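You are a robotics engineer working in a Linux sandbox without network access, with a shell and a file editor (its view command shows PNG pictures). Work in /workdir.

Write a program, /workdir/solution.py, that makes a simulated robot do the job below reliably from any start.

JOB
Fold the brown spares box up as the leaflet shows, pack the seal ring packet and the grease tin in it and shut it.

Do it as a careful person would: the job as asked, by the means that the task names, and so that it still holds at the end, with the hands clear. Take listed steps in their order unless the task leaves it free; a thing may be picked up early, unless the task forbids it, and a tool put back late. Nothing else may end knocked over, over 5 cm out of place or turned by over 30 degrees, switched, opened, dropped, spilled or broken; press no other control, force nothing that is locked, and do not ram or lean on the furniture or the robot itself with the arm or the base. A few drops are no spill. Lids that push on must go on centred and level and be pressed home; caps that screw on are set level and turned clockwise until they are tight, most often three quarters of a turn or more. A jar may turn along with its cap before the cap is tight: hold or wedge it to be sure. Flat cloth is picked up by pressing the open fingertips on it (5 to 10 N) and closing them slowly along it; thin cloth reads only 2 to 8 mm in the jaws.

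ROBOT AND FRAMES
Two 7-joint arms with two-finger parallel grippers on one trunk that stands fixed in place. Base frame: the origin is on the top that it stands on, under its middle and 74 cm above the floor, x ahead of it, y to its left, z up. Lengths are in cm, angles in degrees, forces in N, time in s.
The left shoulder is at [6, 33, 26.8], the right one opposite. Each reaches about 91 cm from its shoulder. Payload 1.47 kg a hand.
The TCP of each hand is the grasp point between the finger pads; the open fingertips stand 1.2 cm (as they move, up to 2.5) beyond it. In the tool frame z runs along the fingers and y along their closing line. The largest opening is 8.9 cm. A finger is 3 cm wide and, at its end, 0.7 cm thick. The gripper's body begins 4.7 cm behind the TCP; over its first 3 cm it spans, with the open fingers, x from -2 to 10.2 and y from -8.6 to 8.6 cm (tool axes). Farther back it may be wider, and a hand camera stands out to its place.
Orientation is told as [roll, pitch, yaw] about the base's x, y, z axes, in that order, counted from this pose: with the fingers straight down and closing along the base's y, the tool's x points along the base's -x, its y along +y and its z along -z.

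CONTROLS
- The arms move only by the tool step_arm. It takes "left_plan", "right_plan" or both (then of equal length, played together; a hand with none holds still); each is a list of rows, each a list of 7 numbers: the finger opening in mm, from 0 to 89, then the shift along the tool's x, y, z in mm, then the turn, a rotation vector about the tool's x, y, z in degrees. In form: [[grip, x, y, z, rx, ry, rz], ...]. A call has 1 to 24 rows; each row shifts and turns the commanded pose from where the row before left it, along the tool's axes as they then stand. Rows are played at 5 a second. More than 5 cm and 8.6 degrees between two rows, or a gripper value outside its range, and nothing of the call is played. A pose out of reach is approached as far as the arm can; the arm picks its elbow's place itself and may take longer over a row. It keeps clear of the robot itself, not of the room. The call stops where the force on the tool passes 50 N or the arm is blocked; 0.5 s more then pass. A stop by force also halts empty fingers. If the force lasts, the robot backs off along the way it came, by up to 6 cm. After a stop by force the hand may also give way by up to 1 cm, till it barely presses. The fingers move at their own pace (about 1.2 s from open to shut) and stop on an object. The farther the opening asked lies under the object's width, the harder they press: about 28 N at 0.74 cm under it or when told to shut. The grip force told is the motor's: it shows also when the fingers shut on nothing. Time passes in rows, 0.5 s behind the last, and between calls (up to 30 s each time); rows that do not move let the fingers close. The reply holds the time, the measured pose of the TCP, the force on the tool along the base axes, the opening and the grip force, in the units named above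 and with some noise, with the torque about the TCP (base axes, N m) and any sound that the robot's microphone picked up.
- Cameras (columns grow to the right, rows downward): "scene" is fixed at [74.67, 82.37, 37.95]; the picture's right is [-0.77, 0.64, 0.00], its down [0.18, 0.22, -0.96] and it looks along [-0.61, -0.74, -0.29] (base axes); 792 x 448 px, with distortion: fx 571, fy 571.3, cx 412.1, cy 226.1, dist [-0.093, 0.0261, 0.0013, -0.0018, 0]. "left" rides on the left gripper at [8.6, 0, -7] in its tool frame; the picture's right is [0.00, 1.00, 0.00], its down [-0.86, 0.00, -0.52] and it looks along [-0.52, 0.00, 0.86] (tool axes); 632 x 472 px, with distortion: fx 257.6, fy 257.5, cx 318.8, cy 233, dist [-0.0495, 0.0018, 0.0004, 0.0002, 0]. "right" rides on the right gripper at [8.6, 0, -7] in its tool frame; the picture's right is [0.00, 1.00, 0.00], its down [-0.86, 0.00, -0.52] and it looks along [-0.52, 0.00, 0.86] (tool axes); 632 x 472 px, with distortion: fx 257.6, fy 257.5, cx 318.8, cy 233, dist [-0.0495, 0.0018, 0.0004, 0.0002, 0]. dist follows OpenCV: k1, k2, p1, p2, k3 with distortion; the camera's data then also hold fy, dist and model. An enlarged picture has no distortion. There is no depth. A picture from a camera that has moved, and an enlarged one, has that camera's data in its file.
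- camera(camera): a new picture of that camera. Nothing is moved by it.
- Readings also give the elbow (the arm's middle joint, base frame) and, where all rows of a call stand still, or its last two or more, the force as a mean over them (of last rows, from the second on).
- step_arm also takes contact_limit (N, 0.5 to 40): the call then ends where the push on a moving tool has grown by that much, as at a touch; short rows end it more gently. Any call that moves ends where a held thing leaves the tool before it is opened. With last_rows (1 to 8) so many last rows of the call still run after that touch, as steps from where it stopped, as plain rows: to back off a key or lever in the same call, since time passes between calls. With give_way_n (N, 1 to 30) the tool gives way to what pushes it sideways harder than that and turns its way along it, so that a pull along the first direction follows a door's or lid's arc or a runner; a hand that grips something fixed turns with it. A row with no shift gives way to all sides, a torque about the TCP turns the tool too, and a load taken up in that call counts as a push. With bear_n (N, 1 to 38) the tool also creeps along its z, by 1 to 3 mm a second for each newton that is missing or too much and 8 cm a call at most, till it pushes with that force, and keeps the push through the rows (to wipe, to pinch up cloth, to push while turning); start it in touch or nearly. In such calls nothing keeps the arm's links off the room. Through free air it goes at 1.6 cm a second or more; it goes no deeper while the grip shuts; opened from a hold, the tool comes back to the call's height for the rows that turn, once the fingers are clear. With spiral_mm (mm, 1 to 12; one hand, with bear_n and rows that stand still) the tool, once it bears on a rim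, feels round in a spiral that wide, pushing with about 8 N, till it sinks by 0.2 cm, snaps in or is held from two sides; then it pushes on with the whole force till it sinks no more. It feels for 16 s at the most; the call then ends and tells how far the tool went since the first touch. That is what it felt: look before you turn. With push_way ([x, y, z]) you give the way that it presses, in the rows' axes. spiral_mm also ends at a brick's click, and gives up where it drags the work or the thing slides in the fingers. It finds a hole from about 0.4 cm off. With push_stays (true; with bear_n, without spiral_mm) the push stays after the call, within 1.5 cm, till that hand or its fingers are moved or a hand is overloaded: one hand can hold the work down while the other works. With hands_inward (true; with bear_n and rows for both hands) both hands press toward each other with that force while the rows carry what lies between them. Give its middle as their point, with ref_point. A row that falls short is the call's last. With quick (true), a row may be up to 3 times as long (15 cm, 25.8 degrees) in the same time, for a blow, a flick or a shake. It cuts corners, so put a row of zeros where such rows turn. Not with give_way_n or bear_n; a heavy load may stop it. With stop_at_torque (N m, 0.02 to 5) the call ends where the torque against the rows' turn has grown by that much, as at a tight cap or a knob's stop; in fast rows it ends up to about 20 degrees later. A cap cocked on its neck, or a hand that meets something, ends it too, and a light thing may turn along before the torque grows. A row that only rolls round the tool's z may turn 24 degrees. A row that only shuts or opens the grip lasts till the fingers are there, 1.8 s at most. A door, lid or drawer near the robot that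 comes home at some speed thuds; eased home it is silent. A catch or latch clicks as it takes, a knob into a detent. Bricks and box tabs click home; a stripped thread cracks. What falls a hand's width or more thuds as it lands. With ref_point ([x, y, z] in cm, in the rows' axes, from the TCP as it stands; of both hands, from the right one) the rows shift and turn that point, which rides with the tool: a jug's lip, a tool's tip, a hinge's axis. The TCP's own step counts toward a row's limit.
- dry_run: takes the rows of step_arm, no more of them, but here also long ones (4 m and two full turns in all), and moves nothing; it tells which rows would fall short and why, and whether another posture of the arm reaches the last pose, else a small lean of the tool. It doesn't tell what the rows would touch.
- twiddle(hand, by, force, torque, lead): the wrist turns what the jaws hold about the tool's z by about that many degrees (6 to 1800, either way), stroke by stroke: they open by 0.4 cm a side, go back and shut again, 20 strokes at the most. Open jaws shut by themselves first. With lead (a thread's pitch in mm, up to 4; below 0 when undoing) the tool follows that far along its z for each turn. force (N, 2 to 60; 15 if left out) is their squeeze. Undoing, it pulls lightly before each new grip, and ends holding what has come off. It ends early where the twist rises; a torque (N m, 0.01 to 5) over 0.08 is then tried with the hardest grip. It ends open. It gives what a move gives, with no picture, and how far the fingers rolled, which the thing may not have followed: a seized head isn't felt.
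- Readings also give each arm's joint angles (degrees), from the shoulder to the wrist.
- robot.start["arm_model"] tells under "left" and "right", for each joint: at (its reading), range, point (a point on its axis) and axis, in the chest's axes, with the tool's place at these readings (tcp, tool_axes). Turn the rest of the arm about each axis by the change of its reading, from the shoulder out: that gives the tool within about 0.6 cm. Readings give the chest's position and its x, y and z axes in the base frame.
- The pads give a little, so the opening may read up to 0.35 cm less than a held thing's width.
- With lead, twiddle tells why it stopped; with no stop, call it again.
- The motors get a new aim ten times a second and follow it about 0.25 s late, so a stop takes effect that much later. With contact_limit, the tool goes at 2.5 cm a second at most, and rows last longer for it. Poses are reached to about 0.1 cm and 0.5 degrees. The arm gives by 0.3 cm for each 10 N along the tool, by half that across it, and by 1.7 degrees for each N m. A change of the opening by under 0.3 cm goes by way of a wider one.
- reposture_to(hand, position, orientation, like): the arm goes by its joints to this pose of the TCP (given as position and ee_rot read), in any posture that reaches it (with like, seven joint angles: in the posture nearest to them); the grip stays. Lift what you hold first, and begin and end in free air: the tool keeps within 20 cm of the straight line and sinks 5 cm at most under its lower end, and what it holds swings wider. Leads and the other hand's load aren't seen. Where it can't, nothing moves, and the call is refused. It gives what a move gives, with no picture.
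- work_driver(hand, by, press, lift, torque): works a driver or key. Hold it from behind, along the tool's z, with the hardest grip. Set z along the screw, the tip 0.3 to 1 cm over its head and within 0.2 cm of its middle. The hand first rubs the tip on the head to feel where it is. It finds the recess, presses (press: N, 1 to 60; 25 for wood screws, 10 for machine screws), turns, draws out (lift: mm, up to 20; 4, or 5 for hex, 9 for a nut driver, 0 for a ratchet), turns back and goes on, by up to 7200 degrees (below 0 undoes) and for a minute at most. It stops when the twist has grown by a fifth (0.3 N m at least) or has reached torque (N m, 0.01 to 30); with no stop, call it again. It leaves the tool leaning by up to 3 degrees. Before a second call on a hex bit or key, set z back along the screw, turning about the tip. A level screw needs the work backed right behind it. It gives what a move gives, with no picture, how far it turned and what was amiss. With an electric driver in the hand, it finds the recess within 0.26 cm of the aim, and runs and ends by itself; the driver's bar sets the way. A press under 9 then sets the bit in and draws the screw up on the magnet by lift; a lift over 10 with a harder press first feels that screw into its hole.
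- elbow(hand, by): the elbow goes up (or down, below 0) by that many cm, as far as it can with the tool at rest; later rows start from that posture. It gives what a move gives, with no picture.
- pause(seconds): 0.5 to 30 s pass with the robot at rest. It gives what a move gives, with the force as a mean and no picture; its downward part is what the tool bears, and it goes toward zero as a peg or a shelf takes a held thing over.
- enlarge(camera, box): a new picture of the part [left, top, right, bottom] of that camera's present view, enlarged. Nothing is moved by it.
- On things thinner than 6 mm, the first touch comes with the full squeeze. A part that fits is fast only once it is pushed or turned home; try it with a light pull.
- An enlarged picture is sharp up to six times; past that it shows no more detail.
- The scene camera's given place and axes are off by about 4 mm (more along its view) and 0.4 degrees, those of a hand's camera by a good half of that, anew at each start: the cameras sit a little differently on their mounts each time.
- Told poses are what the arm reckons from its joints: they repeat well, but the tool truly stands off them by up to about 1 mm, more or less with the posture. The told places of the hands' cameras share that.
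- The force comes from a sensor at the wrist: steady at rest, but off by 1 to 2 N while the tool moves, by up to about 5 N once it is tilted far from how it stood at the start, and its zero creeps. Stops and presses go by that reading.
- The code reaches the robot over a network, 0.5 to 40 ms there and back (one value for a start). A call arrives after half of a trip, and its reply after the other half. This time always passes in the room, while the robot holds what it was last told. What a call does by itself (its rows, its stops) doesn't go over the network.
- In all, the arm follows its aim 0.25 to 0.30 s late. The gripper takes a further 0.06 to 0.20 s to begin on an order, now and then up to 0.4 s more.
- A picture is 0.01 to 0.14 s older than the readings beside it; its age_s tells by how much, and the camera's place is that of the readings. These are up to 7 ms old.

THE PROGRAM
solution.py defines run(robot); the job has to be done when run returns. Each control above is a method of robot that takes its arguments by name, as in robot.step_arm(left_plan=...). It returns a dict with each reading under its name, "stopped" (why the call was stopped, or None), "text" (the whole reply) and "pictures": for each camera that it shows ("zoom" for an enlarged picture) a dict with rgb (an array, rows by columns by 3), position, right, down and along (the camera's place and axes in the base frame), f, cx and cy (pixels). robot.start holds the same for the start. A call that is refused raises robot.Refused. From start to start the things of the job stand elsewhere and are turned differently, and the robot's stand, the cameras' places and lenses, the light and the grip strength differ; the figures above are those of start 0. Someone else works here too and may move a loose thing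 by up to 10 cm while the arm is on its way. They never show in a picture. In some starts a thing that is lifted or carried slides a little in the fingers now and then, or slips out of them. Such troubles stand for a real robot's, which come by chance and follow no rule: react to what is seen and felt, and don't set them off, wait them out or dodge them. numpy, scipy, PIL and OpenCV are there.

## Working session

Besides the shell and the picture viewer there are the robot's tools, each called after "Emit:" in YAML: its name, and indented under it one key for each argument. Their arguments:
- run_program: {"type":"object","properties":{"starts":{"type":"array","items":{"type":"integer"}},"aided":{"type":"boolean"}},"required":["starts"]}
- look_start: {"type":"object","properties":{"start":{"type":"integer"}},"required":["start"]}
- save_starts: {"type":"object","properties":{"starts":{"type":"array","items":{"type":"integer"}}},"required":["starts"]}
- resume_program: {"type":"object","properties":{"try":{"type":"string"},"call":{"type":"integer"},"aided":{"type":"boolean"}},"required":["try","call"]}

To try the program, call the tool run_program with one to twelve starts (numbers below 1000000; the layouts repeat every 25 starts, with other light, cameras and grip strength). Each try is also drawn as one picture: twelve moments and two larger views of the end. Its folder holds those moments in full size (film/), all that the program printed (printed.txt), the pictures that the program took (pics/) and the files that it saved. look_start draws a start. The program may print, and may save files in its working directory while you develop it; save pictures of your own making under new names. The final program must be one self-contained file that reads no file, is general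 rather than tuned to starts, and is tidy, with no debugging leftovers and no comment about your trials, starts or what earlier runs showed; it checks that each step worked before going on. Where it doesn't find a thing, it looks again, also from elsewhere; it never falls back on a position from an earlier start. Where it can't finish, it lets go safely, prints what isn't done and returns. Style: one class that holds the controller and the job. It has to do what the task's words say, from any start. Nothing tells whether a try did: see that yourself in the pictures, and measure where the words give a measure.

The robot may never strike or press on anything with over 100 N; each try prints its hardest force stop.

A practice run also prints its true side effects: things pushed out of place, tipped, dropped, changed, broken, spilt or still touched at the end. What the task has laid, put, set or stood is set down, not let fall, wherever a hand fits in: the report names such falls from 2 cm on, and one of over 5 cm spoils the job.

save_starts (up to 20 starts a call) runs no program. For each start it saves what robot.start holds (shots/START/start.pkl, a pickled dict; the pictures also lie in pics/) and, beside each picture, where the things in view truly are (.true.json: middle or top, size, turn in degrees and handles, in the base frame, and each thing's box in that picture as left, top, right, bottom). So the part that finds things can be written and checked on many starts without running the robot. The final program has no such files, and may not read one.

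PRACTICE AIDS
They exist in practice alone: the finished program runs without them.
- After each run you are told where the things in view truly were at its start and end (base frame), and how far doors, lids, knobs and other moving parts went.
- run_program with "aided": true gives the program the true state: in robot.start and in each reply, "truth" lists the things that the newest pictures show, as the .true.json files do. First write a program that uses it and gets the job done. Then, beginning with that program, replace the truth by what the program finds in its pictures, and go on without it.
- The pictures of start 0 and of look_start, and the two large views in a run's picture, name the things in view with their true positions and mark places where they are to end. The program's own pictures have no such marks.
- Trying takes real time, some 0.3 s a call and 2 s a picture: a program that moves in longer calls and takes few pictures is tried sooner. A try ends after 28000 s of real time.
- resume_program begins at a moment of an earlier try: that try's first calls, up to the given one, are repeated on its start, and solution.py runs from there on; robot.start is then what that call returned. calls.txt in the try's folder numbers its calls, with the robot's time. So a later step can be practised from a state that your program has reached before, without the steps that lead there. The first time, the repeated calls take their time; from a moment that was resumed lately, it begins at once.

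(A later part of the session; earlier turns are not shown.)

```bash
cd /workdir; cat dev/base.py dev/plan.py dev/mot.py
```

```text
import numpy as np, cv2, pickle, time, os
from scipy.spatial.transform import Rotation as Rot
np.set_printoptions(precision=2, suppress=True, linewidth=160)
R0 = np.diag([-1., 1., -1.])
def rpy(r, p, y): return Rot.from_euler('xyz', [r, p, y], degrees=True).as_matrix() @ R0
def to_rpy(R): return Rot.from_matrix(R @ R0).as_euler('xyz', degrees=True)
def rot(axis, deg): 
    a=np.asarray(axis,float); return Rot.from_rotvec(a/np.linalg.norm(a)*np.radians(deg)).as_matrix()
def V(*a): return np.array(a, float)
class B:
    def __init__(s, robot):
        s.r = robot; s.last = robot.start
        s.p = {}; s.R = {}; s.g = {}
        for h in ('left', 'right'):
            s.sync(h); s.g[h] = min(89, max(0, s.last[h + '_opening'] * 10))
    def sync(s, h):
        s.p[h] = V(*s.last[h + '_position']); s.R[h] = rpy(*s.last[h + '_ee_rot'])
    def pos(s,h): return V(*s.last[h+'_position'])
    def F(s,h): return V(*s.last[h+'_contact_force'])
    def line(s, h, p=None, R=None, g=None, v=4.5, w=8, start=None):
        p0, R0_, g0 = start or (s.p[h], s.R[h], s.g[h])
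        p = p0 if p is None else V(*p); R = R0_ if R is None else R; g = g0 if g is None else g
        rv = Rot.from_matrix(R0_.T @ R).as_rotvec()
        n = int(max(1, np.ceil(np.linalg.norm(p - p0) / v), np.ceil(np.degrees(np.linalg.norm(rv)) / w)))
        return [(p0 + (p - p0) * k / n, R0_ @ Rot.from_rotvec(rv * k / n).as_matrix(), g) for k in range(1, n + 1)]
    def play(s, paths, **kw):
        n = max(len(x) for x in paths.values())
        for a in range(0, n, 24):
            plans = {}
            for h, path in paths.items():
                rows = []
                for k in range(a, min(n, a + 24)):
                    p, R, g = path[min(k, len(path) - 1)]
                    rows.append([float(g)] + [float(x) for x in s.R[h].T @ (p - s.p[h]) * 10] + [float(x) for x in Rot.from_matrix(s.R[h].T @ R).as_rotvec(degrees=True)])
                    s.p[h], s.R[h], s.g[h] = p, R, g
                plans[h + '_plan'] = rows
            s.last = s.r.step_arm(**plans, **kw)
            if s.last['stopped'] or 'bear_n' in kw or 'give_way_n' in kw:
                for h in (('left','right') if s.last['stopped'] else paths): s.sync(h)
            if s.last['stopped']:
                if 'contact_limit' not in kw: print('STOP', s.last['stopped'][:75])
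                return False
        return True
    def go(s, h, p=None, R=None, g=None, v=4.5, w=8, **kw):
        path=s.line(h, p, R, g, v, w); ok=s.play({h: path}, **kw)
        if not ok and 'held thing' in s.last['stopped']: ok=s.play({h: s.line(h,*path[-1],v,w)}, **kw)
        return ok
    def repo(s, h, p, R, like=None):
        kw = {} if like is None else {'like': [float(x) for x in like]}
        s.last = s.r.reposture_to(hand=h, position=[float(x) for x in p], orientation=[float(x) for x in to_rpy(R)], **kw)
        s.p[h], s.R[h] = V(*p), R
        if s.last['stopped']: print('STOP', s.last['stopped']); s.sync(h)
    def say(s, h, tag=''):
        L = s.last
        print(tag, 't%.1f' % L['t'], h, 'cmd', s.p[h], 'is', L[h + '_position'], L[h + '_ee_rot'], 'F', L[h + '_contact_force'], 'g', L[h + '_opening'], 'q', L[h+'_joint angles'])
    def truth(s, r=None):
        r = r or s.last
        t = r['truth']
        if isinstance(t, dict): t = t.get('things', t)
        return {x['name'].replace('brown spares box', '').strip() or 'box': x for x in t}
    def angles(s, r=None):
        T = s.truth(r)
        return ' '.join('%s=%.0f' % (''.join(w[0] for w in k.split()).upper(), x['now']) for k, x in sorted(T.items()) if 'now' in x) + (' box %s %s t%s' % (T['box']['centre'], T['box']['yaw'], T['box']['tilt']) if 'box' in T else '')
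import builtins
def print(*a):
    with open('log.txt','a') as f: builtins.print(*a,file=f)
def frame(b):
    T=b.truth(); c=V(*T['box']['centre']); a=T['box']['yaw']; c[2]=0
    if 'front wall' in T and 'lid' in T:
        d=V(*T['lid']['pivot'])-V(*T['front wall']['pivot']); a=np.degrees(np.arctan2(-d[0],d[1]))
    Rb=rot([0,0,1],a)
    return (lambda u,v,z: c+Rb@V(u,v,z)),a
HIDE=[]
def ang(b,*names):
    A=b.angles().split(' box')
    return ' '.join(x for x in A[0].split() if (x.split('=')[0] in names or abs(float(x.split("=")[1]))>0.6 and x.split("=")[0] not in HIDE))+(A[1] if len(A)>1 else '')
HANDS = ('left', 'right')
OTHER = {'left': 'right', 'right': 'left'}
# Balls that cover the right arm at zero readings, from its foot: (link, x, y, z, radius). The left arm is its mirror image.
LINK_BALLS = np.array([
    (0, 0, 0, 5, 5), (0, 0, 0, 10, 4.8), (0, 0, 0, 15, 4.8), (0, 0, 0, 21, 4.8), (0, 0, 0, 26.8, 5), (0, 0, 5, 26.8, 5),
    (1, 0, 10.5, 26.8, 5.3), (1, 0, 10.5, 33, 4.8), (1, 0, 10, 39, 5), (1, 0, 5, 39, 4.5), (1, 0, 0, 39.5, 5), (1, 0, 0, 46, 4.5),
    (2, 0, 0, 51, 4.5), (2, 5.25, 0, 56, 5), (2, 5.25, -4.5, 56, 4.6),
    (3, 5.25, -9, 56, 5), (3, 1.5, -9, 60.5, 4.6), (3, -2.5, -8.5, 65, 4.8), (3, -2.5, -4, 65, 4.3), (3, -2.5, 0, 66, 4.6), (3, -2.5, 0, 72, 4.2),
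    (4, -2.5, -1, 77, 4), (4, -2.5, -6, 83, 3.3), (4, -2.5, -6, 90.4, 4),
    (5, -2.5, 2, 90.4, 4.5), (5, -6, 3, 90.4, 4.2), (5, -10.1, 0, 89, 4.8), (5, -10.1, 0, 95, 4.3), (5, -10.1, 0, 100, 4.3)])
# Balls that cover a hand, in its tool frame: (x, y, z, radius, share of the opening that adds to y).
HAND_BALLS = np.array([(0, 2.2, -10, 3.6, 0), (0, -2.2, -10, 3.6, 0), (-3.8, 0, -10, 2.8, 0), (9.2, 0, -8, 2.9, 0), (6.5, 0, -12, 2, 0)]
                      + [(0, s * y, z, r, s * k) for s in (-1, 1) for y, z, r, k in ((3.3, -5.5, 2, .4), (0.3, -2, 1.5, .5), (0, .3, 1.2, .5))])
POLE_BALLS = np.array([(0, 0, 2, 4.9), (5.3, 0, 10, 3), (1.5, 0, 9, 3.5), (-3, 0, 10, 3), (-7, 0, 10, 3.5)]
                      + [(0.2 - .268 * z, 0, 11.4 + z, 2.4) for z in range(3, 75, 3)])


def gap(a, ra, b, rb):
    d2 = (a * a).sum(-1)[..., :, None] + (b * b).sum(-1)[..., None, :] - 2 * a @ np.swapaxes(b, -1, -2)
    return (np.sqrt(np.maximum(d2, 0)) - ra[:, None] - rb).min((-1, -2))


class Arm:
    def __init__(s, start, h):
        m = start['arm_model'][h]; s.h = h
        chest, axes = V(*start['chest position']), np.array(start['chest axes'])
        s.at = np.array(m['at']); s.rng = np.array(m['range']); s.pt = np.array(m['point']) @ axes + chest
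        s.ax = np.array(m['axis']) @ axes; s.ax /= np.linalg.norm(s.ax, axis=1)[:, None]
        s.K = np.array([np.cross(np.eye(3), a) for a in s.ax])
        s.tcp = np.array(m['tcp']) @ axes + chest; s.R = (np.array(m['tool_axes']) @ axes).T
        R, t = s.frames(np.zeros((1, 7))); s.link = LINK_BALLS[:, 0].astype(int)
        p = (LINK_BALLS[:, 1:4] + (6, -33, 0)) * (1, 1 if h == 'right' else -1, 1)
        s.ball = np.einsum('bji,bj->bi', R[0, s.link], p - t[0, s.link])
        s.rad = np.r_[LINK_BALLS[:, 4], HAND_BALLS[:, 3]]; s.rad[12:21] += 2; s.rad[4] += 1.8

    def frames(s, q):
        a = np.radians(q - s.at)[..., None, None]
        J = np.eye(3) + np.sin(a) * s.K + (1 - np.cos(a)) * (s.K @ s.K)
        T = s.pt - np.einsum('njab,jb->nja', J, s.pt)
        for j in range(1, 7):
            T[:, j] = T[:, j - 1] + np.einsum('nab,nb->na', J[:, j - 1], T[:, j]); J[:, j] = J[:, j - 1] @ J[:, j]
        return J, T

    def ik(s, p, R, q, it):
        for k in range(it + 1):
            J, T = s.frames(q)
            p1 = J[:, 6] @ s.tcp + T[:, 6]
            e = np.c_[(p - p1) / 30, Rot.from_matrix(R @ (J[:, 6] @ s.R).transpose(0, 2, 1)).as_rotvec()]
            if k == it: return q, np.linalg.norm(e, axis=1)
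            P = np.einsum('njab,jb->nja', J, s.pt) + T; A = np.einsum('njab,jb->nja', J, s.ax)
            G = np.concatenate([np.cross(A, p1[:, None] - P) / 30, A], 2)
            d = np.degrees(G @ np.linalg.solve(G.transpose(0, 2, 1) @ G + 1e-4 * np.eye(6), e[..., None]))[..., 0]
            q = np.clip(q + d / np.maximum(1, abs(d).max(1, keepdims=True) / 25), *s.rng.T)

    def balls(s, q, g):
        J, T = s.frames(q)
        hand = HAND_BALLS[:, :3] + (np.broadcast_to(g, len(q))[:, None] * HAND_BALLS[:, 4] / 10)[..., None] * (0, 1, 0)
        return np.concatenate([np.einsum('nkab,kb->nka', J[:, s.link], s.ball) + T[:, s.link],
                               (hand @ s.R.T + s.tcp) @ J[:, 6].transpose(0, 2, 1) + T[:, 6:]], 1)

    def clearance(s, q, g, obstacles, blocks=(), floor=None):
        c = s.balls(q, g)
        room = (c[:, :, 0] - s.rad).min(1) + 27
        for planes in blocks: room = np.minimum(room, ((c[:, 5:] @ planes[:, :3].T - planes[:, 3]).max(2) - s.rad[5:]).min(1))
        low = (c[:, 5:-4, 2] - s.rad[5:-4]).min(1) + 1 if floor is None else (c[:, 5:, 2] - s.rad[5:]).min(1) - floor
        return np.stack([gap(c[:, 5:], s.rad[5:], obstacles[:, :3], obstacles[:, 3]),
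                         np.minimum(gap(c[:, 22:29], s.rad[22:29], c[:, :12], s.rad[:12]) - 2, gap(c[:, 29:], s.rad[29:], c[:, :12], s.rad[:12])),
                         low, room, np.minimum(q - s.rng[:, 0], s.rng[:, 1] - (0, 0, 0, 8, 0, 0, 0) - q).min(1) / 4 - .5])

    def postures(s, p, R, n=80):
        q, e = s.ik(p, R, np.random.default_rng(0).uniform(*(s.rng.T * .8), (n, 7)), 30)
        return q[e < 1e-3]
UP=V(0,0,1)
class M(B):
    def __init__(s, robot):
        B.__init__(s, robot)
        st = robot.start if 'arm_model' in robot.start else START
        s.arm = {h: Arm(st, h) for h in HANDS}; s.room = np.zeros((0, 4)); s.f0=V(0,0,0); s.blocks=[]; s.floor=7; s.tall=[]; s.banned={h:[] for h in HANDS}; s.holder=next((h for h in HANDS if s.F(h)[2]>8),None)
    def q(s, h): return V(*s.last[h + '_joint angles'])[None]
    def obstacles(s, h):
        o = OTHER[h]; a = s.arm[o]
        return np.r_[POLE_BALLS, s.room, np.c_[a.balls(s.q(o), s.g[o])[0], a.rad]]
    def dense(s, path, v=3, w=10):
        out = [path[0]]
        for x in path[1:]: out += s.line(None, *x, v, w, start=out[-1])
        return out
    def roll(s, h, q, path, alone=False):
        a, worst, s.track = s.arm[h], np.full((6,len(q)), 9.), []
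        ob = np.r_[POLE_BALLS, s.room] if alone else s.obstacles(h)
        for p, R, g in s.dense(path):
            q1, e = a.ik(p, R, q, 3)
            worst = np.minimum(worst, np.r_[a.clearance(q1, g, ob, s.blocks), [np.minimum(6 - e * 2000, 8 - abs(q1 - q).max(1) / 4)]]); q = q1; s.track.append(q)
        return q, worst
    def here(s,h): return (s.p[h], s.R[h], s.g[h])
    def tool(s,h,q):
        a=s.arm[h]; J,T=a.frames(q); return J[:,6]@a.tcp+T[:,6], J[:,6]@a.R
    def legs(s,h,q0,q1,n=16):
        q0,q1=np.broadcast_arrays(q0,q1); k=np.linspace(0,1,n)[:,None]
        q=(q0[:,None]*(1-k)+q1[:,None]*k).reshape(-1,7)
        c=s.arm[h].clearance(q,s.g[h],s.obstacles(h),s.blocks+s.tall,s.floor).min(0).reshape(-1,n)
        p=s.tool(h,q)[0].reshape(-1,n,3); off=np.linalg.norm(p-p[:,:1]*(1-k)-p[:,-1:]*k,axis=2).max(1)
        sink=np.minimum(p[:,0,2],p[:,-1,2])-p[:,:,2].min(1)
        return np.where((off<17)&(sink<4),c[:,1:-1].min(1),-9)
    def route(s,h,goal,seed=0):
        q0=s.q(h); a=s.arm[h]; ob=s.obstacles(h); rng=np.random.default_rng(seed)
        need=min(2,a.clearance(np.r_[q0,goal],s.g[h],ob,s.blocks+s.tall,s.floor).min()-.3)
        if not seed and s.legs(h,q0,goal,30)[0]>need: return [goal]
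        for spread in (20,35,50,70):
            k=rng.uniform(0,1,(400,1)); via=q0*(1-k)+goal*k+rng.normal(0,spread,(400,7))
            via=via[a.clearance(via,s.g[h],ob,s.blocks+s.tall,s.floor).min(0)>3][:90]
            if not len(via): continue
            A,Z=via[s.legs(h,q0,via)>need],via[s.legs(h,via,goal)>need]
            ways=sorted(((x[None],y[None]) for x in A for y in Z),key=lambda w: abs(w[0]-q0).max()+abs(w[1]-w[0]).max()+abs(goal-w[1]).max()+60*(w[0]!=w[1]).any())
            for x,y in ways[:150]:
                if (x==y).all(): return [x,goal]
                if s.legs(h,x,y,24)[0]>need: return [x,y,goal]
    def rise(s,h):
        s.sync(h); top=s.hover(s.here(h))
        if top[0][2]>s.p[h][2]+.3: s.run(h,[top]); s.sync(h)
    def hover(s,pose):
        p,R,g=pose; low=((HAND_BALLS[:,:3]+np.outer(HAND_BALLS[:,4]*g/10,(0,1,0)))@R[2]-HAND_BALLS[:,3]).min()+p[2]
        return up(pose,max(0,s.floor+3.5-low))
    def reach(s, h, path, enough=2, q=None):
        a = s.arm[h]; s.sync(h); top=s.hover(path[0]); path=[top]+path
        direct = [s.here(h), s.hover(s.here(h)), top]
        q1, c0 = s.roll(h, s.q(h), direct)
        if q is None:
            c0=np.minimum(c0,s.roll(h,q1,path)[1])
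            if c0.min() < enough:
                qs = a.postures(*top[:2], 120); c = s.roll(h, qs, path)[1]
                k = (np.minimum(c.min(0), 3) - abs(qs - s.q(h)).sum(1) / 900).argmax()
                if c[:,k].min() < 1.5: print(' reach', h, 'direct %.1f'%c0.min(), 'best', c[:,k])
                if c[:,k].min() > c0.min() + .3: q = qs[k:k+1]
        elif abs(q1-q).max()<8 and c0.min()>1: q=None
        if q is None: return s.run(h, direct)
        s.rise(h); s.go(h,g=top[2])
        if not s.travel(h,q): raise Exception('no way')
    def options(s,h,paths,n=24,keep=4):
        """For each path the best few postures: (path index, start posture, balls on the way, clearance)."""
        a=s.arm[h]; ob=s.obstacles(h)[:len(POLE_BALLS)+len(s.room)+5]; D=[s.dense([s.hover(x[0])]+x,4,15) for x in paths]; K=max(len(d) for d in D)
        which=np.repeat(np.arange(len(D)),n); q=np.random.default_rng(0).uniform(*(a.rng.T*.8),(len(which),7)); q[::n]=s.q(h)
        track=[]
        for k in range(K):
            p,R,g=(np.array([d[round(k*(len(d)-1)/max(1,K-1))][i] for d in D])[which] for i in range(3))
            q1,e=a.ik(p,R,q,3 if k else 25)
            if not k: which,q,q1,e,g=(x[e<1e-3] for x in (which,q1,q1,e,g)); worst=np.full(len(q),9.)
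            if not len(q): return None
            worst=np.minimum(np.minimum(worst,a.clearance(q1,g,ob,s.blocks).min(0)),np.minimum(6-e*2000,10-abs(q1-q).max(1)/4)); q=q1; track.append((q,g))
        for x in s.banned[h]: worst[abs(track[0][0]-x).max(1)<20]=-9
        rank=np.argsort(-np.minimum(worst,3)+abs(track[0][0]-s.q(h)).sum(1)/1500); pick=[]
        for i in range(len(D)):
            mine=[]
            for j in rank[which[rank]==i]:
                if worst[j]>-1 and len(mine)<keep and all(abs(q[j]-q[m]).max()>35 for m in mine): mine.append(j)
            pick+=mine
        if not pick: return None
        balls=np.stack([a.balls(track[k][0][pick],track[k][1][pick]) for k in np.linspace(0,K-1,6).round().astype(int)],1)
        return which[pick],track[0][0][pick],balls,worst[pick]
    def duo(s,jobs):
        """jobs: hand -> [(key, tag, path)]; paths with the same key go together."""
        (wl,ql,bl,cl),(wr,qr,br,cr)=(s.options(h,[x[2] for x in jobs[h]]) for h in HANDS); rad=s.arm['left'].rad
        cost=lambda h,w,q: abs(q-s.q(h)).sum(1)/1500+.3*w/len(jobs[h])
        top=np.minimum(np.minimum(cl[:,None],cr),3); pen=cost('left',wl,ql)[:,None]+cost('right',wr,qr)
        same=np.array([[jobs['left'][i][0]==jobs['right'][j][0] for j in wr] for i in wl]); bound=np.where(same,top-pen,-99); best=(-50,)
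        for k in np.argsort(-bound.ravel())[:20000]:
            i,j=divmod(k,len(wr))
            if bound[i,j]<=best[0]: break
            m=min(top[i,j],gap(bl[i],rad,br[j],rad).min()-1)
            if m-pen[i,j]>best[0]: best=(m-pen[i,j],m,{'left':jobs['left'][wl[i]]+(ql[[i]],),'right':jobs['right'][wr[j]]+(qr[[j]],)})
        return best[1:]
    def travel(s,h,q):
        for seed in range(4):
            try:
                for x in s.route(h,q,seed) or [q]*0:
                    p,R=s.tool(h,x); s.repo(h,p[0],R[0],x[0])
                if abs(s.q(h)-q).max()<15: return True
                print(' posture off/no route',h,s.q(h)[0]-q[0]); 
                if seed: return False
            except s.r.Refused as e: 
                print(' refused',h,x[0],s.q(OTHER[h])[0],(x==q).all(),str(e)[:60])
                if seed and (x==q).all(): break
        return False
    def team(s,jobs):
        t=time.time(); s.holder=None
        for h in HANDS: s.rise(h)
        m,plan=s.duo(jobs); print('team %.1f'%m,[plan[h][:2] for h in HANDS],'%.0fs'%(time.time()-t))
        s.play({h:[(s.p[h],s.R[h],plan[h][2][0][2])] for h in HANDS})
        def room(h): return s.arm[h].clearance(plan[h][3],s.g[h],s.obstacles(h))[0,0]
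        first=max(HANDS,key=room)
        if room(first)<3: s.away(OTHER[first])
        for h in (first,OTHER[first]):
            if not s.travel(h,plan[h][3]):
                s.banned[h].append(plan[h][3][0])
                if len(s.banned[h])>5: raise Exception('no way')
                return s.team(jobs)
        return plan
    def both(s,paths,**kw):
        ok=s.play(paths,**kw)
        if 'short' in s.last['text']: print(' SHORT',[l[-75:] for l in s.last['text'].split('\n') if 'short' in l])
        return ok
    def two(s,poses,v=4.5,w=8):
        n=max(len(s.line(h,*poses[h],v,w)) for h in poses); rows={}
        for h,(p,R,g) in poses.items():
            rv=Rot.from_matrix(s.R[h].T@R).as_rotvec(); rows[h]=[(s.p[h]+(p-s.p[h])*k/n,s.R[h]@Rot.from_rotvec(rv*k/n).as_matrix(),g) for k in range(1,n+1)]
        return s.both(rows)
    def run(s, h, path, v=4.5, w=8, **kw):
        rows=s.dense([s.here(h)] + path, v, w)[1:]
        g=s.g[h]
        for k,r in enumerate(rows):
            if abs(r[2]-g)>3.1: g=r[2]
            rows[k]=(r[0],r[1],g)
        ok=s.play({h: rows}, **kw)
        if not ok and 'held thing' in s.last['stopped']:
            k=int(np.argmin([np.linalg.norm(r[0]-s.p[h]) for r in rows])); return s.run(h,rows[k:],v,w,**kw)
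        if 'short' in s.last['text']: print(' SHORT',[l[-75:] for l in s.last['text'].split('\n') if 'short' in l]); s.sync(h)
        return ok
    def away(s,h):
        s.rise(h); m=1 if h=='left' else -1
        if s.holder==h: s.holder=None
        a=s.arm[h]; q=np.concatenate([a.postures(V(28,36*m,36),rpy(0,0,y),40) for y in (0,90,180,270)])
        q=q[a.clearance(q,s.g[h],s.obstacles(h),s.blocks).min(0)>3]; q=q[[abs(q-s.q(h)).sum(1).argmin()]]
        s.travel(h,q)
    def wait(s, t): s.last = s.r.pause(seconds=t)
    def locate(s):
        T = s.truth()
        for k,v in (('back wall',9.65),('lid',15),('front wall',-9.65)):
            if k in T:
                ax=V(*T[k]['axis'])*np.sign(v); s.a=np.degrees(np.arctan2(ax[1],ax[0]))
                for l,r in (('left lid wing','right lid wing'),('left side','right side')):
                    if l in T and r in T: d=V(*T[r]['pivot'])-T[l]['pivot']; s.a=np.degrees(np.arctan2(d[1],d[0]))
                s.Rb=rot(UP,s.a); s.c=(V(*T[k]['pivot'])-s.Rb[:,1]*v)*(1,1,0); return
        print(' not located')
    def W(s,u,v,z): return s.c+s.Rb@V(u,v,z)
    def block(s,lo,hi):
        return np.array([np.r_[e*s.Rb[:,i],e*(s.Rb[:,i]@s.c+x[i])] for i in range(3) for e,x in ((-1,lo),(1,hi))])
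    def solo(s,h,jobs):
        s.rise(h); w,q,balls,c=s.options(h,[x[1] for x in jobs]); ob=s.obstacles(h)
        c=np.minimum(c,gap(balls[:,:,5:],s.arm[h].rad[5:],ob[:,:3],ob[:,3]).min(1))
        k=(np.minimum(c,3)-abs(q-s.q(h)).sum(1)/1500-.3*w/len(jobs)).argmax(); tag,path=jobs[w[k]]; print('solo %.1f'%c[k],h,tag)
        s.go(h,g=path[0][2])
        if not s.travel(h,q[[k]]): raise Exception('no way')
        return tag
    def P(s, u, v, z, yaw, tu=0, tv=0, g=0, pt=(0, 0, 0)):
        """tool pose: fingertip point pt at (u,v,z); camera toward yaw (box frame); top leaning tu toward +u, tv toward +v"""
        R = s.Rb @ rot([0, 1, 0], tu) @ rot([-1, 0, 0], tv) @ rpy(0, 0, yaw + 180)
        return s.W(u, v, z) - R @ (V(*pt) + (0, 0, tip(g))), R, g
    def touch(s,h,d,f=2,v=.15):
        s.play({h:s.line(h,s.p[h]+d,v=v)},contact_limit=f); return bool(s.last['stopped'])
    def best(s,h,make,opts):
        sc=[]
        for o in opts:
            path=make(*o); qs=s.arm[h].postures(*path[0][:2],60); sc.append(min(2.5,s.roll(h,qs,path)[1].min(0).max()) if len(qs) else -9)
            if sc[-1]>=2.5: break
        k=int(np.argmax(sc)); print(' opt',opts[k],np.round(sc,1)); s.reach(h,make(*opts[k])); return opts[k]
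    def hold(s, h, pose, f, q=None):
        s.holder=h; s.reach(h, [pose], q=q); s.run(h, [up(pose, 1.3)]); s.f0=s.F(h); s.touch(h,V(0,0,-2)); s.press(h,f)
    def push(s,h,d,f,k,most,f0=None):
        f0=s.F(h) if f0 is None else f0; went=0
        for _ in range(8):
            e=f+(s.F(h)-f0)@d
            if e<.1*f or went>=most: break
            x=min(e/k,most-went); s.run(h,[(s.p[h]+d*x,s.R[h],s.g[h])],v=.3); went+=x
        return went
    def press(s,h,f):
        for k in range(4):
            e=s.F(h)-s.f0-(0,0,f)
            if abs(e).max()<1.8: break
            s.run(h,[(s.p[h]+e*(.02,.02,.028),s.R[h],s.g[h])],v=.3)
    def show(s,h,tag='',*names): print(tag,'t%.0f'%s.last['t'],s.F(h),s.F(OTHER[h]) if abs(s.F(OTHER[h])).max()>2.5 else '','g%.0f/%.1f'%(s.g[h],10*s.last[h+'_opening']) if s.last[h+'_opening']>.1 else '',ang(s,*names),[l for l in s.last['text'].split('\n') if 'click' in l or 'sound' in l or 'heard' in l] or '')
def tip(g): return float(np.sqrt(30.25-(g/20-.8935)**2)-3.004)
def up(x, d): return (x[0] + (0, 0, d), x[1], x[2])
def cs(a): return np.cos(np.radians(a)), np.sin(np.radians(a))
```

```bash
cd /workdir; cat dev/fold.py
```

```text
def begin(robot):
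    b=M(robot); b.Fh,b.Kh='right','left'
    if 'box' not in b.truth(): b.wait(.5)
    b.locate(); return b
def sides(b,hinge=9.15,L=5.21,vs=(0,4,-4,7.5,-7.5)):
    def P(s,v,yaw,tv,u,z,t=0): return b.P(s*(hinge+u),v,z,yaw,tu=-s*t,tv=tv,pt=(-1.5*s*(1 if yaw==0 else -1),0,0))
    b.locate()
    jobs={h:[((v,s*m),(s,v,yaw,tv),[P(s,v,yaw,tv,*x) for x in ((L+.6,0,6),(0,4),(-3,2.5))]) for tv in (0,15,-15) for v in vs for s in (1,-1) for yaw in (0,180)] for h,m in zip(HANDS,(1,-1))}
    plan=b.team(jobs); o={h:plan[h][1] for h in HANDS}
    def go(u,z,t=0,v=4.5): return b.two({h:P(*o[h],u,z,t) for h in HANDS},v)
    def force(): return np.mean([(b.F(h)-f0[h])@b.Rb[:,0]*o[h][0] for h in HANDS])
    go(L+.7,.6,6); f0={h:b.F(h) for h in HANDS}
    go(L+.7,-.1,6,.5); u=L-1; go(u,-.1,6,.3)
    for k in range(6):
        if force()>22.5 or u<2.6: break
        u-=(24-force())/16; go(u,-.1,6,.3)
    b.show('left','in%.1f'%u)
    b.both({h:[P(*o[h],(u+a/110)*cs(a)[0],-.1+(u+a/110)*cs(a)[1],6) for a in np.linspace(4,46,12)] for h in HANDS}); b.show('left','arc')
    go(L+.9,3,0,.6); b.show('left','rest'); go(L+.9,.1); go(L-.2,.1,0,.4)
    for h in HANDS:
        b.run(h,[P(*o[h],L*cs(a)[0]-np.interp(a,[20,50,90],[1.2,.8,-.1]),max(.1,L*cs(a)[1]-1.2)) for a in np.linspace(14,90,14)]+[P(*o[h],.15,.1)],v=.6); b.show(h,'up')
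    go(L,.3,0,1); go(L,5); b.show(h,'end')
def overfold(b,s,over=130,hinge=9.15,vs=(4,-4,0,7,-7),holder=None,waits=(6,)):
    r=3.9 if hinge>9 else 3.4
    def make(v,yaw,tv):
        def P(u,z): return b.P(s*(hinge+u),v,z,yaw,tv=tv,pt=(-1.5*s*(1 if yaw==0 else -1),0,0))
        return [P(5.3,1.5),P(3,2),P(1.2,r-.6)]+[P(r*cs(a)[0]-.15*cs(a)[1],.15+r*cs(a)[1]) for a in np.linspace(90,over,7)]
    b.locate(); spots=[(0,3,0,10),(0,5,0,10),(0,3,15,10),(2,3,25,0),(0,3,0,20)]
    plan=b.team({h:[(h,o,make(*o)[::3]) for o in [(v,y,tv) for tv in (0,15,-15) for v in vs for y in (0,180)]]+(holder or holds)(b,h,spots) for h in HANDS}); h=plan['left'][0]
    pressdown(b,OTHER[h],plan[OTHER[h]][2][0],17)
    arc=make(*plan[h][1]); b.run(h,arc[:1]); b.run(h,arc[1:],v=.8); b.show(h,'over')
    for t in waits: b.wait(t); b.show(h,'w')
    b.run(h,arc[:1:-1]+[up(arc[2],4)]); b.show(h,'done')
def holds(b,h,spots):
    e=-1 if h==b.Fh else 1; far=1 if b.Fh=='right' else -1
    return [(OTHER[h],(u,v,tu,tv,yaw),[low(b.P(far*u,e*v,.3,yaw,tu=far*tu,tv=e*tv))]) for u,v,tu,tv in spots for yaw in (e*90,90-far*90)]
def pressdown(b,h,pose,f):
    b.run(h,[up(pose,.5)]); b.f0=b.F(h); b.run(h,[up(pose,-.1)],v=.3); b.press(h,f); b.holder=h
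def ear(b,s,e,over=140,first=-35):
    def make(yaw):
        def E(th):
            c,n=cs(th); r=4.3; a,d=np.abs(cs(s*e*th-yaw)); o=1.5*a+1.0*d; z=1.4
            return b.P(s*(9.25-r*n+o*c),e*(9.3+r*c+o*n),z,yaw,tu=s*np.interp(th,[0,60,150],[6,5,0]))
        return [E(t) for t in np.linspace(first,over,13)]
    b.locate(); spots=[(0,5,0,10),(2,5,15,10),(2,0,25,0),(-2,5,0,0)]
    plan=b.team({h:[(h,y,make(y)[::3]) for y in range(0,360,45)]+holds(b,h,spots) for h in HANDS}); h=plan['left'][0]
    pressdown(b,OTHER[h],plan[OTHER[h]][2][0],13)
    arc=make(plan[h][1]); b.run(h,arc[:1])
    for k in (1,7): b.run(h,arc[k:k+6]); b.show(h,'ear')
    b.wait(3); b.run(h,arc[:5:-1]+[up(arc[6],7)]); b.show(h,'done')
def pinches(b,h,vs=(4,6,2),lift=2):
    far=1 if b.Fh=='right' else -1
    return [(OTHER[h],(v,yaw,tv),[b.P(far*9.5,v,1.3,yaw,tv=tv,g=30)]) for tv in (0,15) for v in vs for yaw in (90,-90)]
def front(b):
    far=1 if b.Fh=='right' else -1; h,k=b.Fh,b.Kh; R=11.2
    def make(u,yaw,turn):
        def P(v,z,u=u): return b.P(far*u,-9.65-v,z,yaw,pt=(1.5*np.sign(yaw),0,0))
        def Q(w,g,z,t=turn): return b.P(far*1,-9.8+w-g/20,z,yaw+t,g=g)
        lift=[P(R+1,.15),P(R-.45,.15)]
        arc=[P(R*cs(a)[0]-np.interp(a,[0,30,90],[.45,.5,0]),max(.15,np.interp(a,[0,25],[1.6,0])+R*cs(a)[1]-1.5)) for a in np.linspace(5,90,18)]
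        over=[P(4.3*cs(a)[0],5.5+4.3*cs(a)[1],np.interp(a,[90,180],[u,1])) for a in np.linspace(100,180,9)]
        return lift,arc,over,[Q(4,0,5.6,0),Q(4,0,5.6)],[Q(4,g,5.6) for g in np.linspace(6,60,10)],[Q(3.8,55,4.2),Q(3.4,38,3.2),Q(2.5,26,2),Q(1.5,15,1.3),Q(.5,0,1.2)]
    b.locate()
    def key(o): m=make(*o); return [m[0][0],m[1][-1],m[3][0],m[3][1],m[4][-1],m[5][-1]]
    plan=b.team({h:[(h,o,key(o)) for o in [(u,y,t) for u in (5,) for y in (-90,90) for t in (90,-90)]],k:pinches(b,k)})
    pose=plan[k][2][0]; b.run(k,[pose]); pose=(pose[0],pose[1],0); b.run(k,[pose]); b.show(k,'pinched')
    b.run(k,[up(pose,2)],v=1); b.show(k,'lifted'); b.locate()
    lift,arc,over,spin,opn,close=make(*plan[h][1])
    b.run(h,lift[:1]); b.run(h,lift[1:],v=.4); b.show(h,'touch')
    b.both({h:arc[:5],k:[up(pose,z) for z in np.linspace(1.6,0,5)]}); b.show(h,'arc')
    if b.truth()['front wall']['now']<10: return
    for part in (arc[5:11],arc[11:],over[:4],over[4:]): b.run(h,part); b.show(h,'arc')
    b.run(k,[(pose[0],pose[1],30)]); b.away(k); b.show(h,'released')
    b.run(h,spin); b.show(h,'spun'); b.run(h,opn); b.show(h,'open')
    for x in close: b.run(h,[x],v=.4); b.show(h,'close')
    b.run(h,[(x[0],x[1],40)]); b.show(h,'let go'); b.rise(h)
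def turned(pose,point,axis,deg):
    R=rot(axis,deg); return (point+R@(pose[0]-point),R@pose[1],pose[2])
def grip(pose,g): return (pose[0],pose[1],g)
def back(pose,d): return (pose[0]-pose[1][:,2]*d,pose[1],pose[2])
def seat(b,yaw=0):
    h=b.Fh
    def Q(w,g,z): return b.P(1,-9.8+w-g/20,z,yaw,g=g)
    for x in (Q(3.4,35,2),Q(3,35,.7),Q(2,20,.7),Q(.5,0,.7),Q(.5,0,.7),Q(.5,0,.7)): b.play({h:b.line(h,*x,v=.4)})
    b.show(h,'shut')
    b.run(h,[(b.p[h]+(0,-15,.1),b.R[h],0)],v=1.5); b.go(h,g=40); b.show(h,'let go'); b.locate()
    b.run(h,[Q(2.5,40,7),Q(.7,0,7),Q(.7,0,7),Q(.7,0,6.2)]); b.wait(1)
    for z in (5.7,5.4,5.1,6.5): b.run(h,[Q(.7,0,z)],v=.3); b.show(h,'press'); print([l for l in b.last['text'].split('\n') if not l.startswith(('left','right','chest','t:'))])
def flap(b,over=135):
    far=1 if b.Fh=='right' else -1; h,k=b.Kh,b.Fh; R=4.4
    def make(u,yaw,tu):
        def P(v,z): return b.P(far*u,33.3+v,z,yaw,tu=far*tu,pt=(-1.5*np.sign(yaw),0,0))
        lift=[P(R+1,.15),P(R-.8,.15)]
        arc=[P(R*cs(a)[0]-np.interp(a,[0,30,90],[.8,.7,0]),max(.15,0+R*cs(a)[1]-1.3)) for a in np.linspace(7.5,90,12)]
        return lift,arc,[P(3.3*cs(a)[0]-.15*cs(a)[1],.15+3.3*cs(a)[1]) for a in np.linspace(90,over,7)]
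    b.locate()
    def key(o): m=make(*o); return [m[0][0],m[1][-1],m[2][-1]]
    plan=b.team({h:[(h,o,key(o)) for o in [(u,y,t) for t in (0,15) for u in (5,3) for y in (90,-90)]],k:[(h,(v,yaw,tv),[b.P(far*8.65,v,1.3,yaw,tv=tv,g=30)]) for tv in (0,-15) for v in (24,22,20.5) for yaw in (-90,90)]})
    pose=plan[k][2][0]; b.run(k,[pose]); pose=grip(pose,0); b.run(k,[pose]); b.show(k,'pinched')
    b.run(k,[up(pose,2)],v=1); b.show(k,'lifted')
    lift,arc,over=make(*plan[h][1])
    b.run(h,lift[:1]); b.run(h,lift[1:],v=.4); b.show(h,'touch')
    b.both({h:arc[:5],k:[up(pose,z) for z in np.linspace(1.6,0,5)]}); b.show(h,'arc')
    for part in (arc[5:],over): b.run(h,part); b.show(h,'arc')
    b.wait(4); b.run(h,over[::-1]+arc[:6:-1]+[up(arc[7],4)]); b.go(k,g=30); b.show(h,'done')
def now(b,k): return b.truth().get(k,{}).get('now',np.nan)
def need(b,k,lo):
    if now(b,k)<lo: raise SystemExit
def low(p): return up(p,1.5*abs(p[1][2,0])+.65*abs(p[1][2,1]))
def backup(b,top=75):
    far=1 if b.Fh=='right' else -1; h,k=b.Kh,b.Fh; b.locate()
    def S(v,yaw,tv,a,g=0): return turned(b.P(far*8.65,v,1.3,yaw,tv=tv,g=g),b.W(0,9.65,.15),b.Rb[:,0],a)
    plan=b.team({h:[(h,o,[S(*o,0,30),S(*o,top/2),S(*o,top),back(S(*o,top,30),6)]) for o in [(v,y,tv) for tv in (45,35,25) for v in (22,25) for y in (90,-90)]],
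                 k:[(h,(u,v,tv,yaw),[low(b.P(far*u,v,.3,yaw,tv=tv))]) for u,v,tv in ((0,0,-20),(-3,0,-20),(0,-2,-20),(-3,-2,-20)) for yaw in (-90,0,180)]})
    o=plan[h][1]; pressdown(b,k,plan[k][2][0],15)
    b.run(h,[S(*o,0,30)]); b.go(h,g=0); b.show(h,'gripped')
    A=np.linspace(0,top,16)
    for part in (A[1:6],A[6:11],A[11:]): b.run(h,[S(*o,a) for a in part]); b.show(h,'swung')
    b.wait(5); b.run(h,[S(*o,a) for a in np.linspace(top,42,6)]); b.show(h,'back'); b.go(h,g=30); b.run(h,[back(S(*o,42,30),7)]); b.show(h,'free')
def close(b):
    far=1 if b.Fh=='right' else -1; h,k=b.Kh,b.Fh; R=23.8; a0=now(b,'back wall')
    def make(u,yaw):
        def P(v,z): return b.P(far*u,9.65+v,z,yaw,pt=(-1.5*np.sign(yaw),0,0))
        def L(a,r): return P(-r*cs(a)[0]+.15*cs(a)[1],5.5+r*cs(a)[1]+.15*cs(a)[0])
        return [P(R*cs(a0)[0]+2,R*cs(a0)[1]-2.8)]+[P(R*cs(a)[0]+.15,R*cs(a)[1]-2.8) for a in np.linspace(a0,90,15)],L
    def G(yaw,v,z,tv=0): return b.P(0,v,z,yaw,tv=tv,pt=(1.5*np.sign(yaw),0,0))
    b.locate()
    def key(o): m,L=make(*o); return [m[0],m[-1],L(50,15),L(20,6)]
    plan=b.team({h:[(h,o,key(o)) for o in [(u,y) for u in (0,-4,4) for y in (90,-90)]],k:[(h,y,[G(y,-11,4.3,-30),G(y,-13,6),G(y,-8,6)]) for y in (-90,90)]})
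    y=plan[k][1]; b.run(k,[G(y,-11,4.3,-30),G(y,-9.9,4.3,-30)]); b.show(k,'stop')
    arc,L=make(*plan[h][1]); b.run(h,arc[:1]); over=[L(a,np.interp(a,[22,50],[6,15.5])) for a in np.linspace(85,22,16)]
    for part in (arc[1:8],arc[8:],over[:3],over[3:6],over[6:10],over[10:]): b.run(h,part,v=1.5); b.show(h,'arc')
    b.run(k,[G(y,-13,6,-20),G(y,-13,6)]); b.run(k,[G(y,-8.4,6)],v=.6); b.show(h,'guide')
    for a in (16,12,7): b.run(h,[L(a,6)],v=.15); b.show(h,'close')
    b.run(k,[G(y,-10,6),G(y,-10,10),G(y,-5,10)],v=1); b.show(h,'unguided')
    b.run(h,[L(1,6)],v=.15); b.show(h,'close')
    for z in (6,5.6,5.3,5):
        b.run(k,[G(y,-5,z)],v=.5); b.show(k,'press')
    b.wait(3); b.run(h,[up(L(1,6),8)],v=1); b.show(h,'free'); b.run(k,[G(y,-5,18)],v=1); b.show(h,'free'); b.wait(25); b.show(h,'later')
```

```bash
cd /workdir; cat dev/mk dev/l; nproc; free -g
```

```text
#!/bin/bash
cd /workdir; cat dev/base.py dev/start.py dev/plan.py dev/mot.py "$@" > solution.py; python3 -m py_compile solution.py
#!/bin/bash
cd /workdir; cat $(ls -d runs/* | tail -${1:-1} | head -1)/log.txt
2
               total        used        free      shared  buff/cache   available
Mem:               3           0           3           0           0           3
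Swap:              0           0           0
```

View /workdir/start0/pics/000_scene.png

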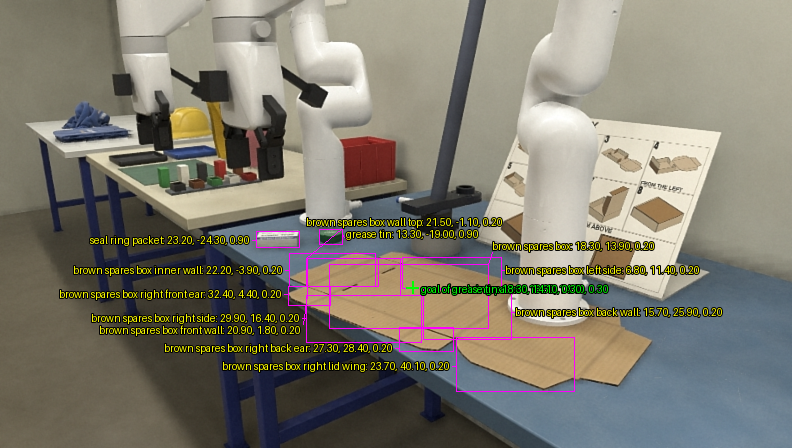

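```bash
cd /workdir; ls pics | head -30; ls runs | head -60; ls runs/001*/ runs/001*/pics | head -40; cat dev/vis.py; cat shots/0/pics/*scene*.true.json | head -c 2500
```

```text
003_start16
004_start16
005_start10
006_start10
007_start14
008_start20
009_start20
010_start20
011_start20
012_start20
013_start20
014_start10
015_start10
016_start10
017_start10
018_start10
019_start10
020_start10
021_start10
022_start10
023_start10
024_start10
025_start2
026_start16
027_start10
028_start10
029_start10
030_start10
031_start10
032_start10
033_start10
034_start10
035_start10
036_start10
037_start10
038_start10
039_start10
040_start10
041_start10
042_start10
043_start10
044_start10
045_start10
046_start10
047_start10
048_start0
048_start15
048_start18
048_start24
048_start6
048_start7
import cv2,numpy as np,json,glob,sys
def load(f):
    c=json.load(open(f[:-4]+'.json')); c={k:(np.array(v) if isinstance(v,list) else v) for k,v in c.items()}; c['rgb']=cv2.imread(f)[:,:,::-1].copy(); return c
def proj(c,P):
    d=np.asarray(P,float)-c['position']; z=d@c['along']; x=d@c['right']/z; y=d@c['down']/z
    if c.get('dist') is not None:
        k1,k2,p1,p2,k3=c['dist']; r2=x*x+y*y; k=1+k1*r2+k2*r2*r2
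        x,y=x*k+2*p1*x*y+p2*(r2+2*x*x), y*k+p1*(r2+2*y*y)+2*p2*x*y
        z=np.where(r2>4,-1,z)
    return np.stack([x*c['f']+c['cx'],y*c.get('fy',c['f'])+c['cy']],-1),z
def ortho(c,x0,x1,y0,y1,s,z=0.3):
    X,Y=np.meshgrid(np.arange(x0,x1,1/s),np.arange(y0,y1,1/s),indexing='ij')
    uv,d=proj(c,np.stack([X,Y,X*0+z],-1)); uv[d<=0]=-10
    return cv2.remap(c['rgb'],uv[...,0].astype('f'),uv[...,1].astype('f'),cv2.INTER_CUBIC)
def mont(files,out,cols=3,w=632):
    ims=[]
    for f in files:
        a=cv2.imread(f) if isinstance(f,str) else f
        h=int(w*472/632); k=min(w/a.shape[1],h/a.shape[0]); a=cv2.resize(a,None,fx=k,fy=k,interpolation=cv2.INTER_AREA)
        if isinstance(f,str): cv2.putText(a,f.split('/')[-1][:-4],(3,14),0,0.5,(0,255,255),1)
        ims.append(a)
    H=max(a.shape[0] for a in ims); W=max(a.shape[1] for a in ims)
    ims=[cv2.copyMakeBorder(a,0,H-a.shape[0],0,W-a.shape[1],0) for a in ims]
    while len(ims)%cols: ims.append(ims[0]*0)
    cv2.imwrite(out,np.vstack([np.hstack(ims[i:i+cols]) for i in range(0,len(ims),cols)]))
if __name__=='__main__':
    mont(sys.argv[3:],'/tmp/a.png',int(sys.argv[1]),int(sys.argv[2]))
{"time_s": 0.0, "things": [{"name": "brown spares box", "centre": [18.3, 13.9, 0.2], "size": [18.3, 19.3, 0.3], "yaw": 12.0, "tilt": 0, "foot_top_z": [0.0, 0.3], "box": [329, 264, 488, 328]}, {"name": "seal ring packet", "centre": [23.2, -24.3, 0.9], "size": [8.5, 5.2, 1.8], "yaw": -33.0, "tilt": 0, "foot_top_z": [0.0, 1.8], "box": [256, 231, 299, 247]}, {"name": "brown spares box inside", "top": [18.3, 14.1, 0.3], "size": [15.6, 15.6], "yaw": 12.0}, {"name": "grease tin", "centre": [13.3, -19.0, 0.9], "size": [5.1, 5.1, 1.8], "yaw": -20.0, "tilt": 0, "foot_top_z": [0.0, 1.8], "box": [319, 229, 342, 244]}, {"name": "brown spares box right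 side", "centre": [29.9, 16.4, 0.2], "moves": "turns", "axis": [0.21, -0.98, 0.0], "pivot": [27.2, 15.8, 0.2], "now": 0.0, "shut_open": [90.0, 0.0], "box": [306, 295, 421, 342]}, {"name": "brown spares box right front ear", "centre": [32.4, 4.4, 0.2], "handles": [[32.5, 2.1, 0.2]], "moves": "turns", "axis": [-0.98, -0.21, 0.0], "pivot": [31.9, 7.3, 0.2], "now": -0.0, "shut_open": [90.0, 0.0], "box": [288, 286, 330, 305]}, {"name": "brown spares box right back ear", "centre": [27.3, 28.4, 0.2], "handles": [[26.4, 30.5, 0.2]], "moves": "turns", "axis": [0.98, 0.21, 0.0], "pivot": [27.9, 25.5, 0.2], "now": 0.0, "shut_open": [90.0, 0.0], "box": [399, 327, 453, 351]}, {"name": "brown spares box front wall", "centre": [20.9, 1.8, 0.2], "moves": "turns", "axis": [-0.98, -0.21, 0.0], "pivot": [20.3, 4.5, 0.2], "now": -0.0, "shut_open": [90.0, 0.0], "box": [307, 258, 400, 295]}, {"name": "brown spares box wall top", "centre": [21.5, -1.1, 0.2], "moves": "turns", "axis": [-0.98, -0.21, 0.0], "pivot": [21.5, -0.7, 0.2], "now": -0.0, "shut_open": [90.0, 0.0], "box": [306, 258, 378, 286]}, {"name": "brown spares box inner wall", "centre": [22.2, -3.9, 0.2], "handles": [[22.5, -5.7, 0.2]], "moves": "turns", "axis": [-0.98, -0.21, 0.0], "pivot": [21.6, -1.4, 0.2], "now": -0.0, "shut_open": [90.0, 0.0], "box": [289, 253, 375, 286]}, {"name": "brown spares box back wall", "centre": [15.7, 25.9, 0.2], "moves": "turns", "axis": [0.98, 0.21, 0.0], "pivot": [16.3, 23.3, 0.2], "now": -0.0, "shut_open": [90.0, 0.0], "box": [423, 289, 511, 339]}, {"name": "brown spares box right lid wing", "centre": [23.7, 40.1, 0.2], "handles": [[25.0, 41.6, 0.2]], "moves": "turns", "axis": [0.21, -0.98, 0.0], "pivot": [21.7, 39.3, 0.2], "now": 0.0, "shut_open": [90.0, 0.0], "box": [456, 337, 574, 391]}, {"name":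 "brown spares box left side", "centre": [6.8, 11.ls: cannot access 'runs/001*/': No such file or directory
ls: cannot access 'runs/001*/pics': No such file or directory
```

```bash
cd /workdir; ls runs/003_start16 runs/003_start16/pics runs/004_start16 runs/004_start16/pics | head -60
```

```text
runs/003_start16:
calls.txt
film
film.png
pics
printed.txt
solution.py

runs/003_start16/pics:
000_left.json
000_left.png
000_right.json
000_right.png
000_scene.json
000_scene.png
001_zoom.json
001_zoom.png
002_zoom.json
002_zoom.png
003_zoom.json
003_zoom.png
004_zoom.json
004_zoom.png
005_zoom.json
005_zoom.png
007_right.json
007_right.png
008_zoom.json
008_zoom.png
009_zoom.json
009_zoom.png
010_zoom.json
010_zoom.png
011_zoom.json
011_zoom.png
012_zoom.json
012_zoom.png

runs/004_start16:
calls.txt
film
film.png
pics
printed.txt
solution.py

runs/004_start16/pics:
000_left.json
000_left.png
000_right.json
000_right.png
000_scene.json
000_scene.png
002_right.json
002_right.png
003_zoom.json
003_zoom.png
004_zoom.json
004_zoom.png
005_zoom.json
```

```bash
cd /workdir; python3 dev/vis.py 4 330 runs/003_start16/pics/0{01,02,03,04,05,08,09,10,11,12}_zoom.png runs/003_start16/pics/007_right.png
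```

```text
(no output)
```

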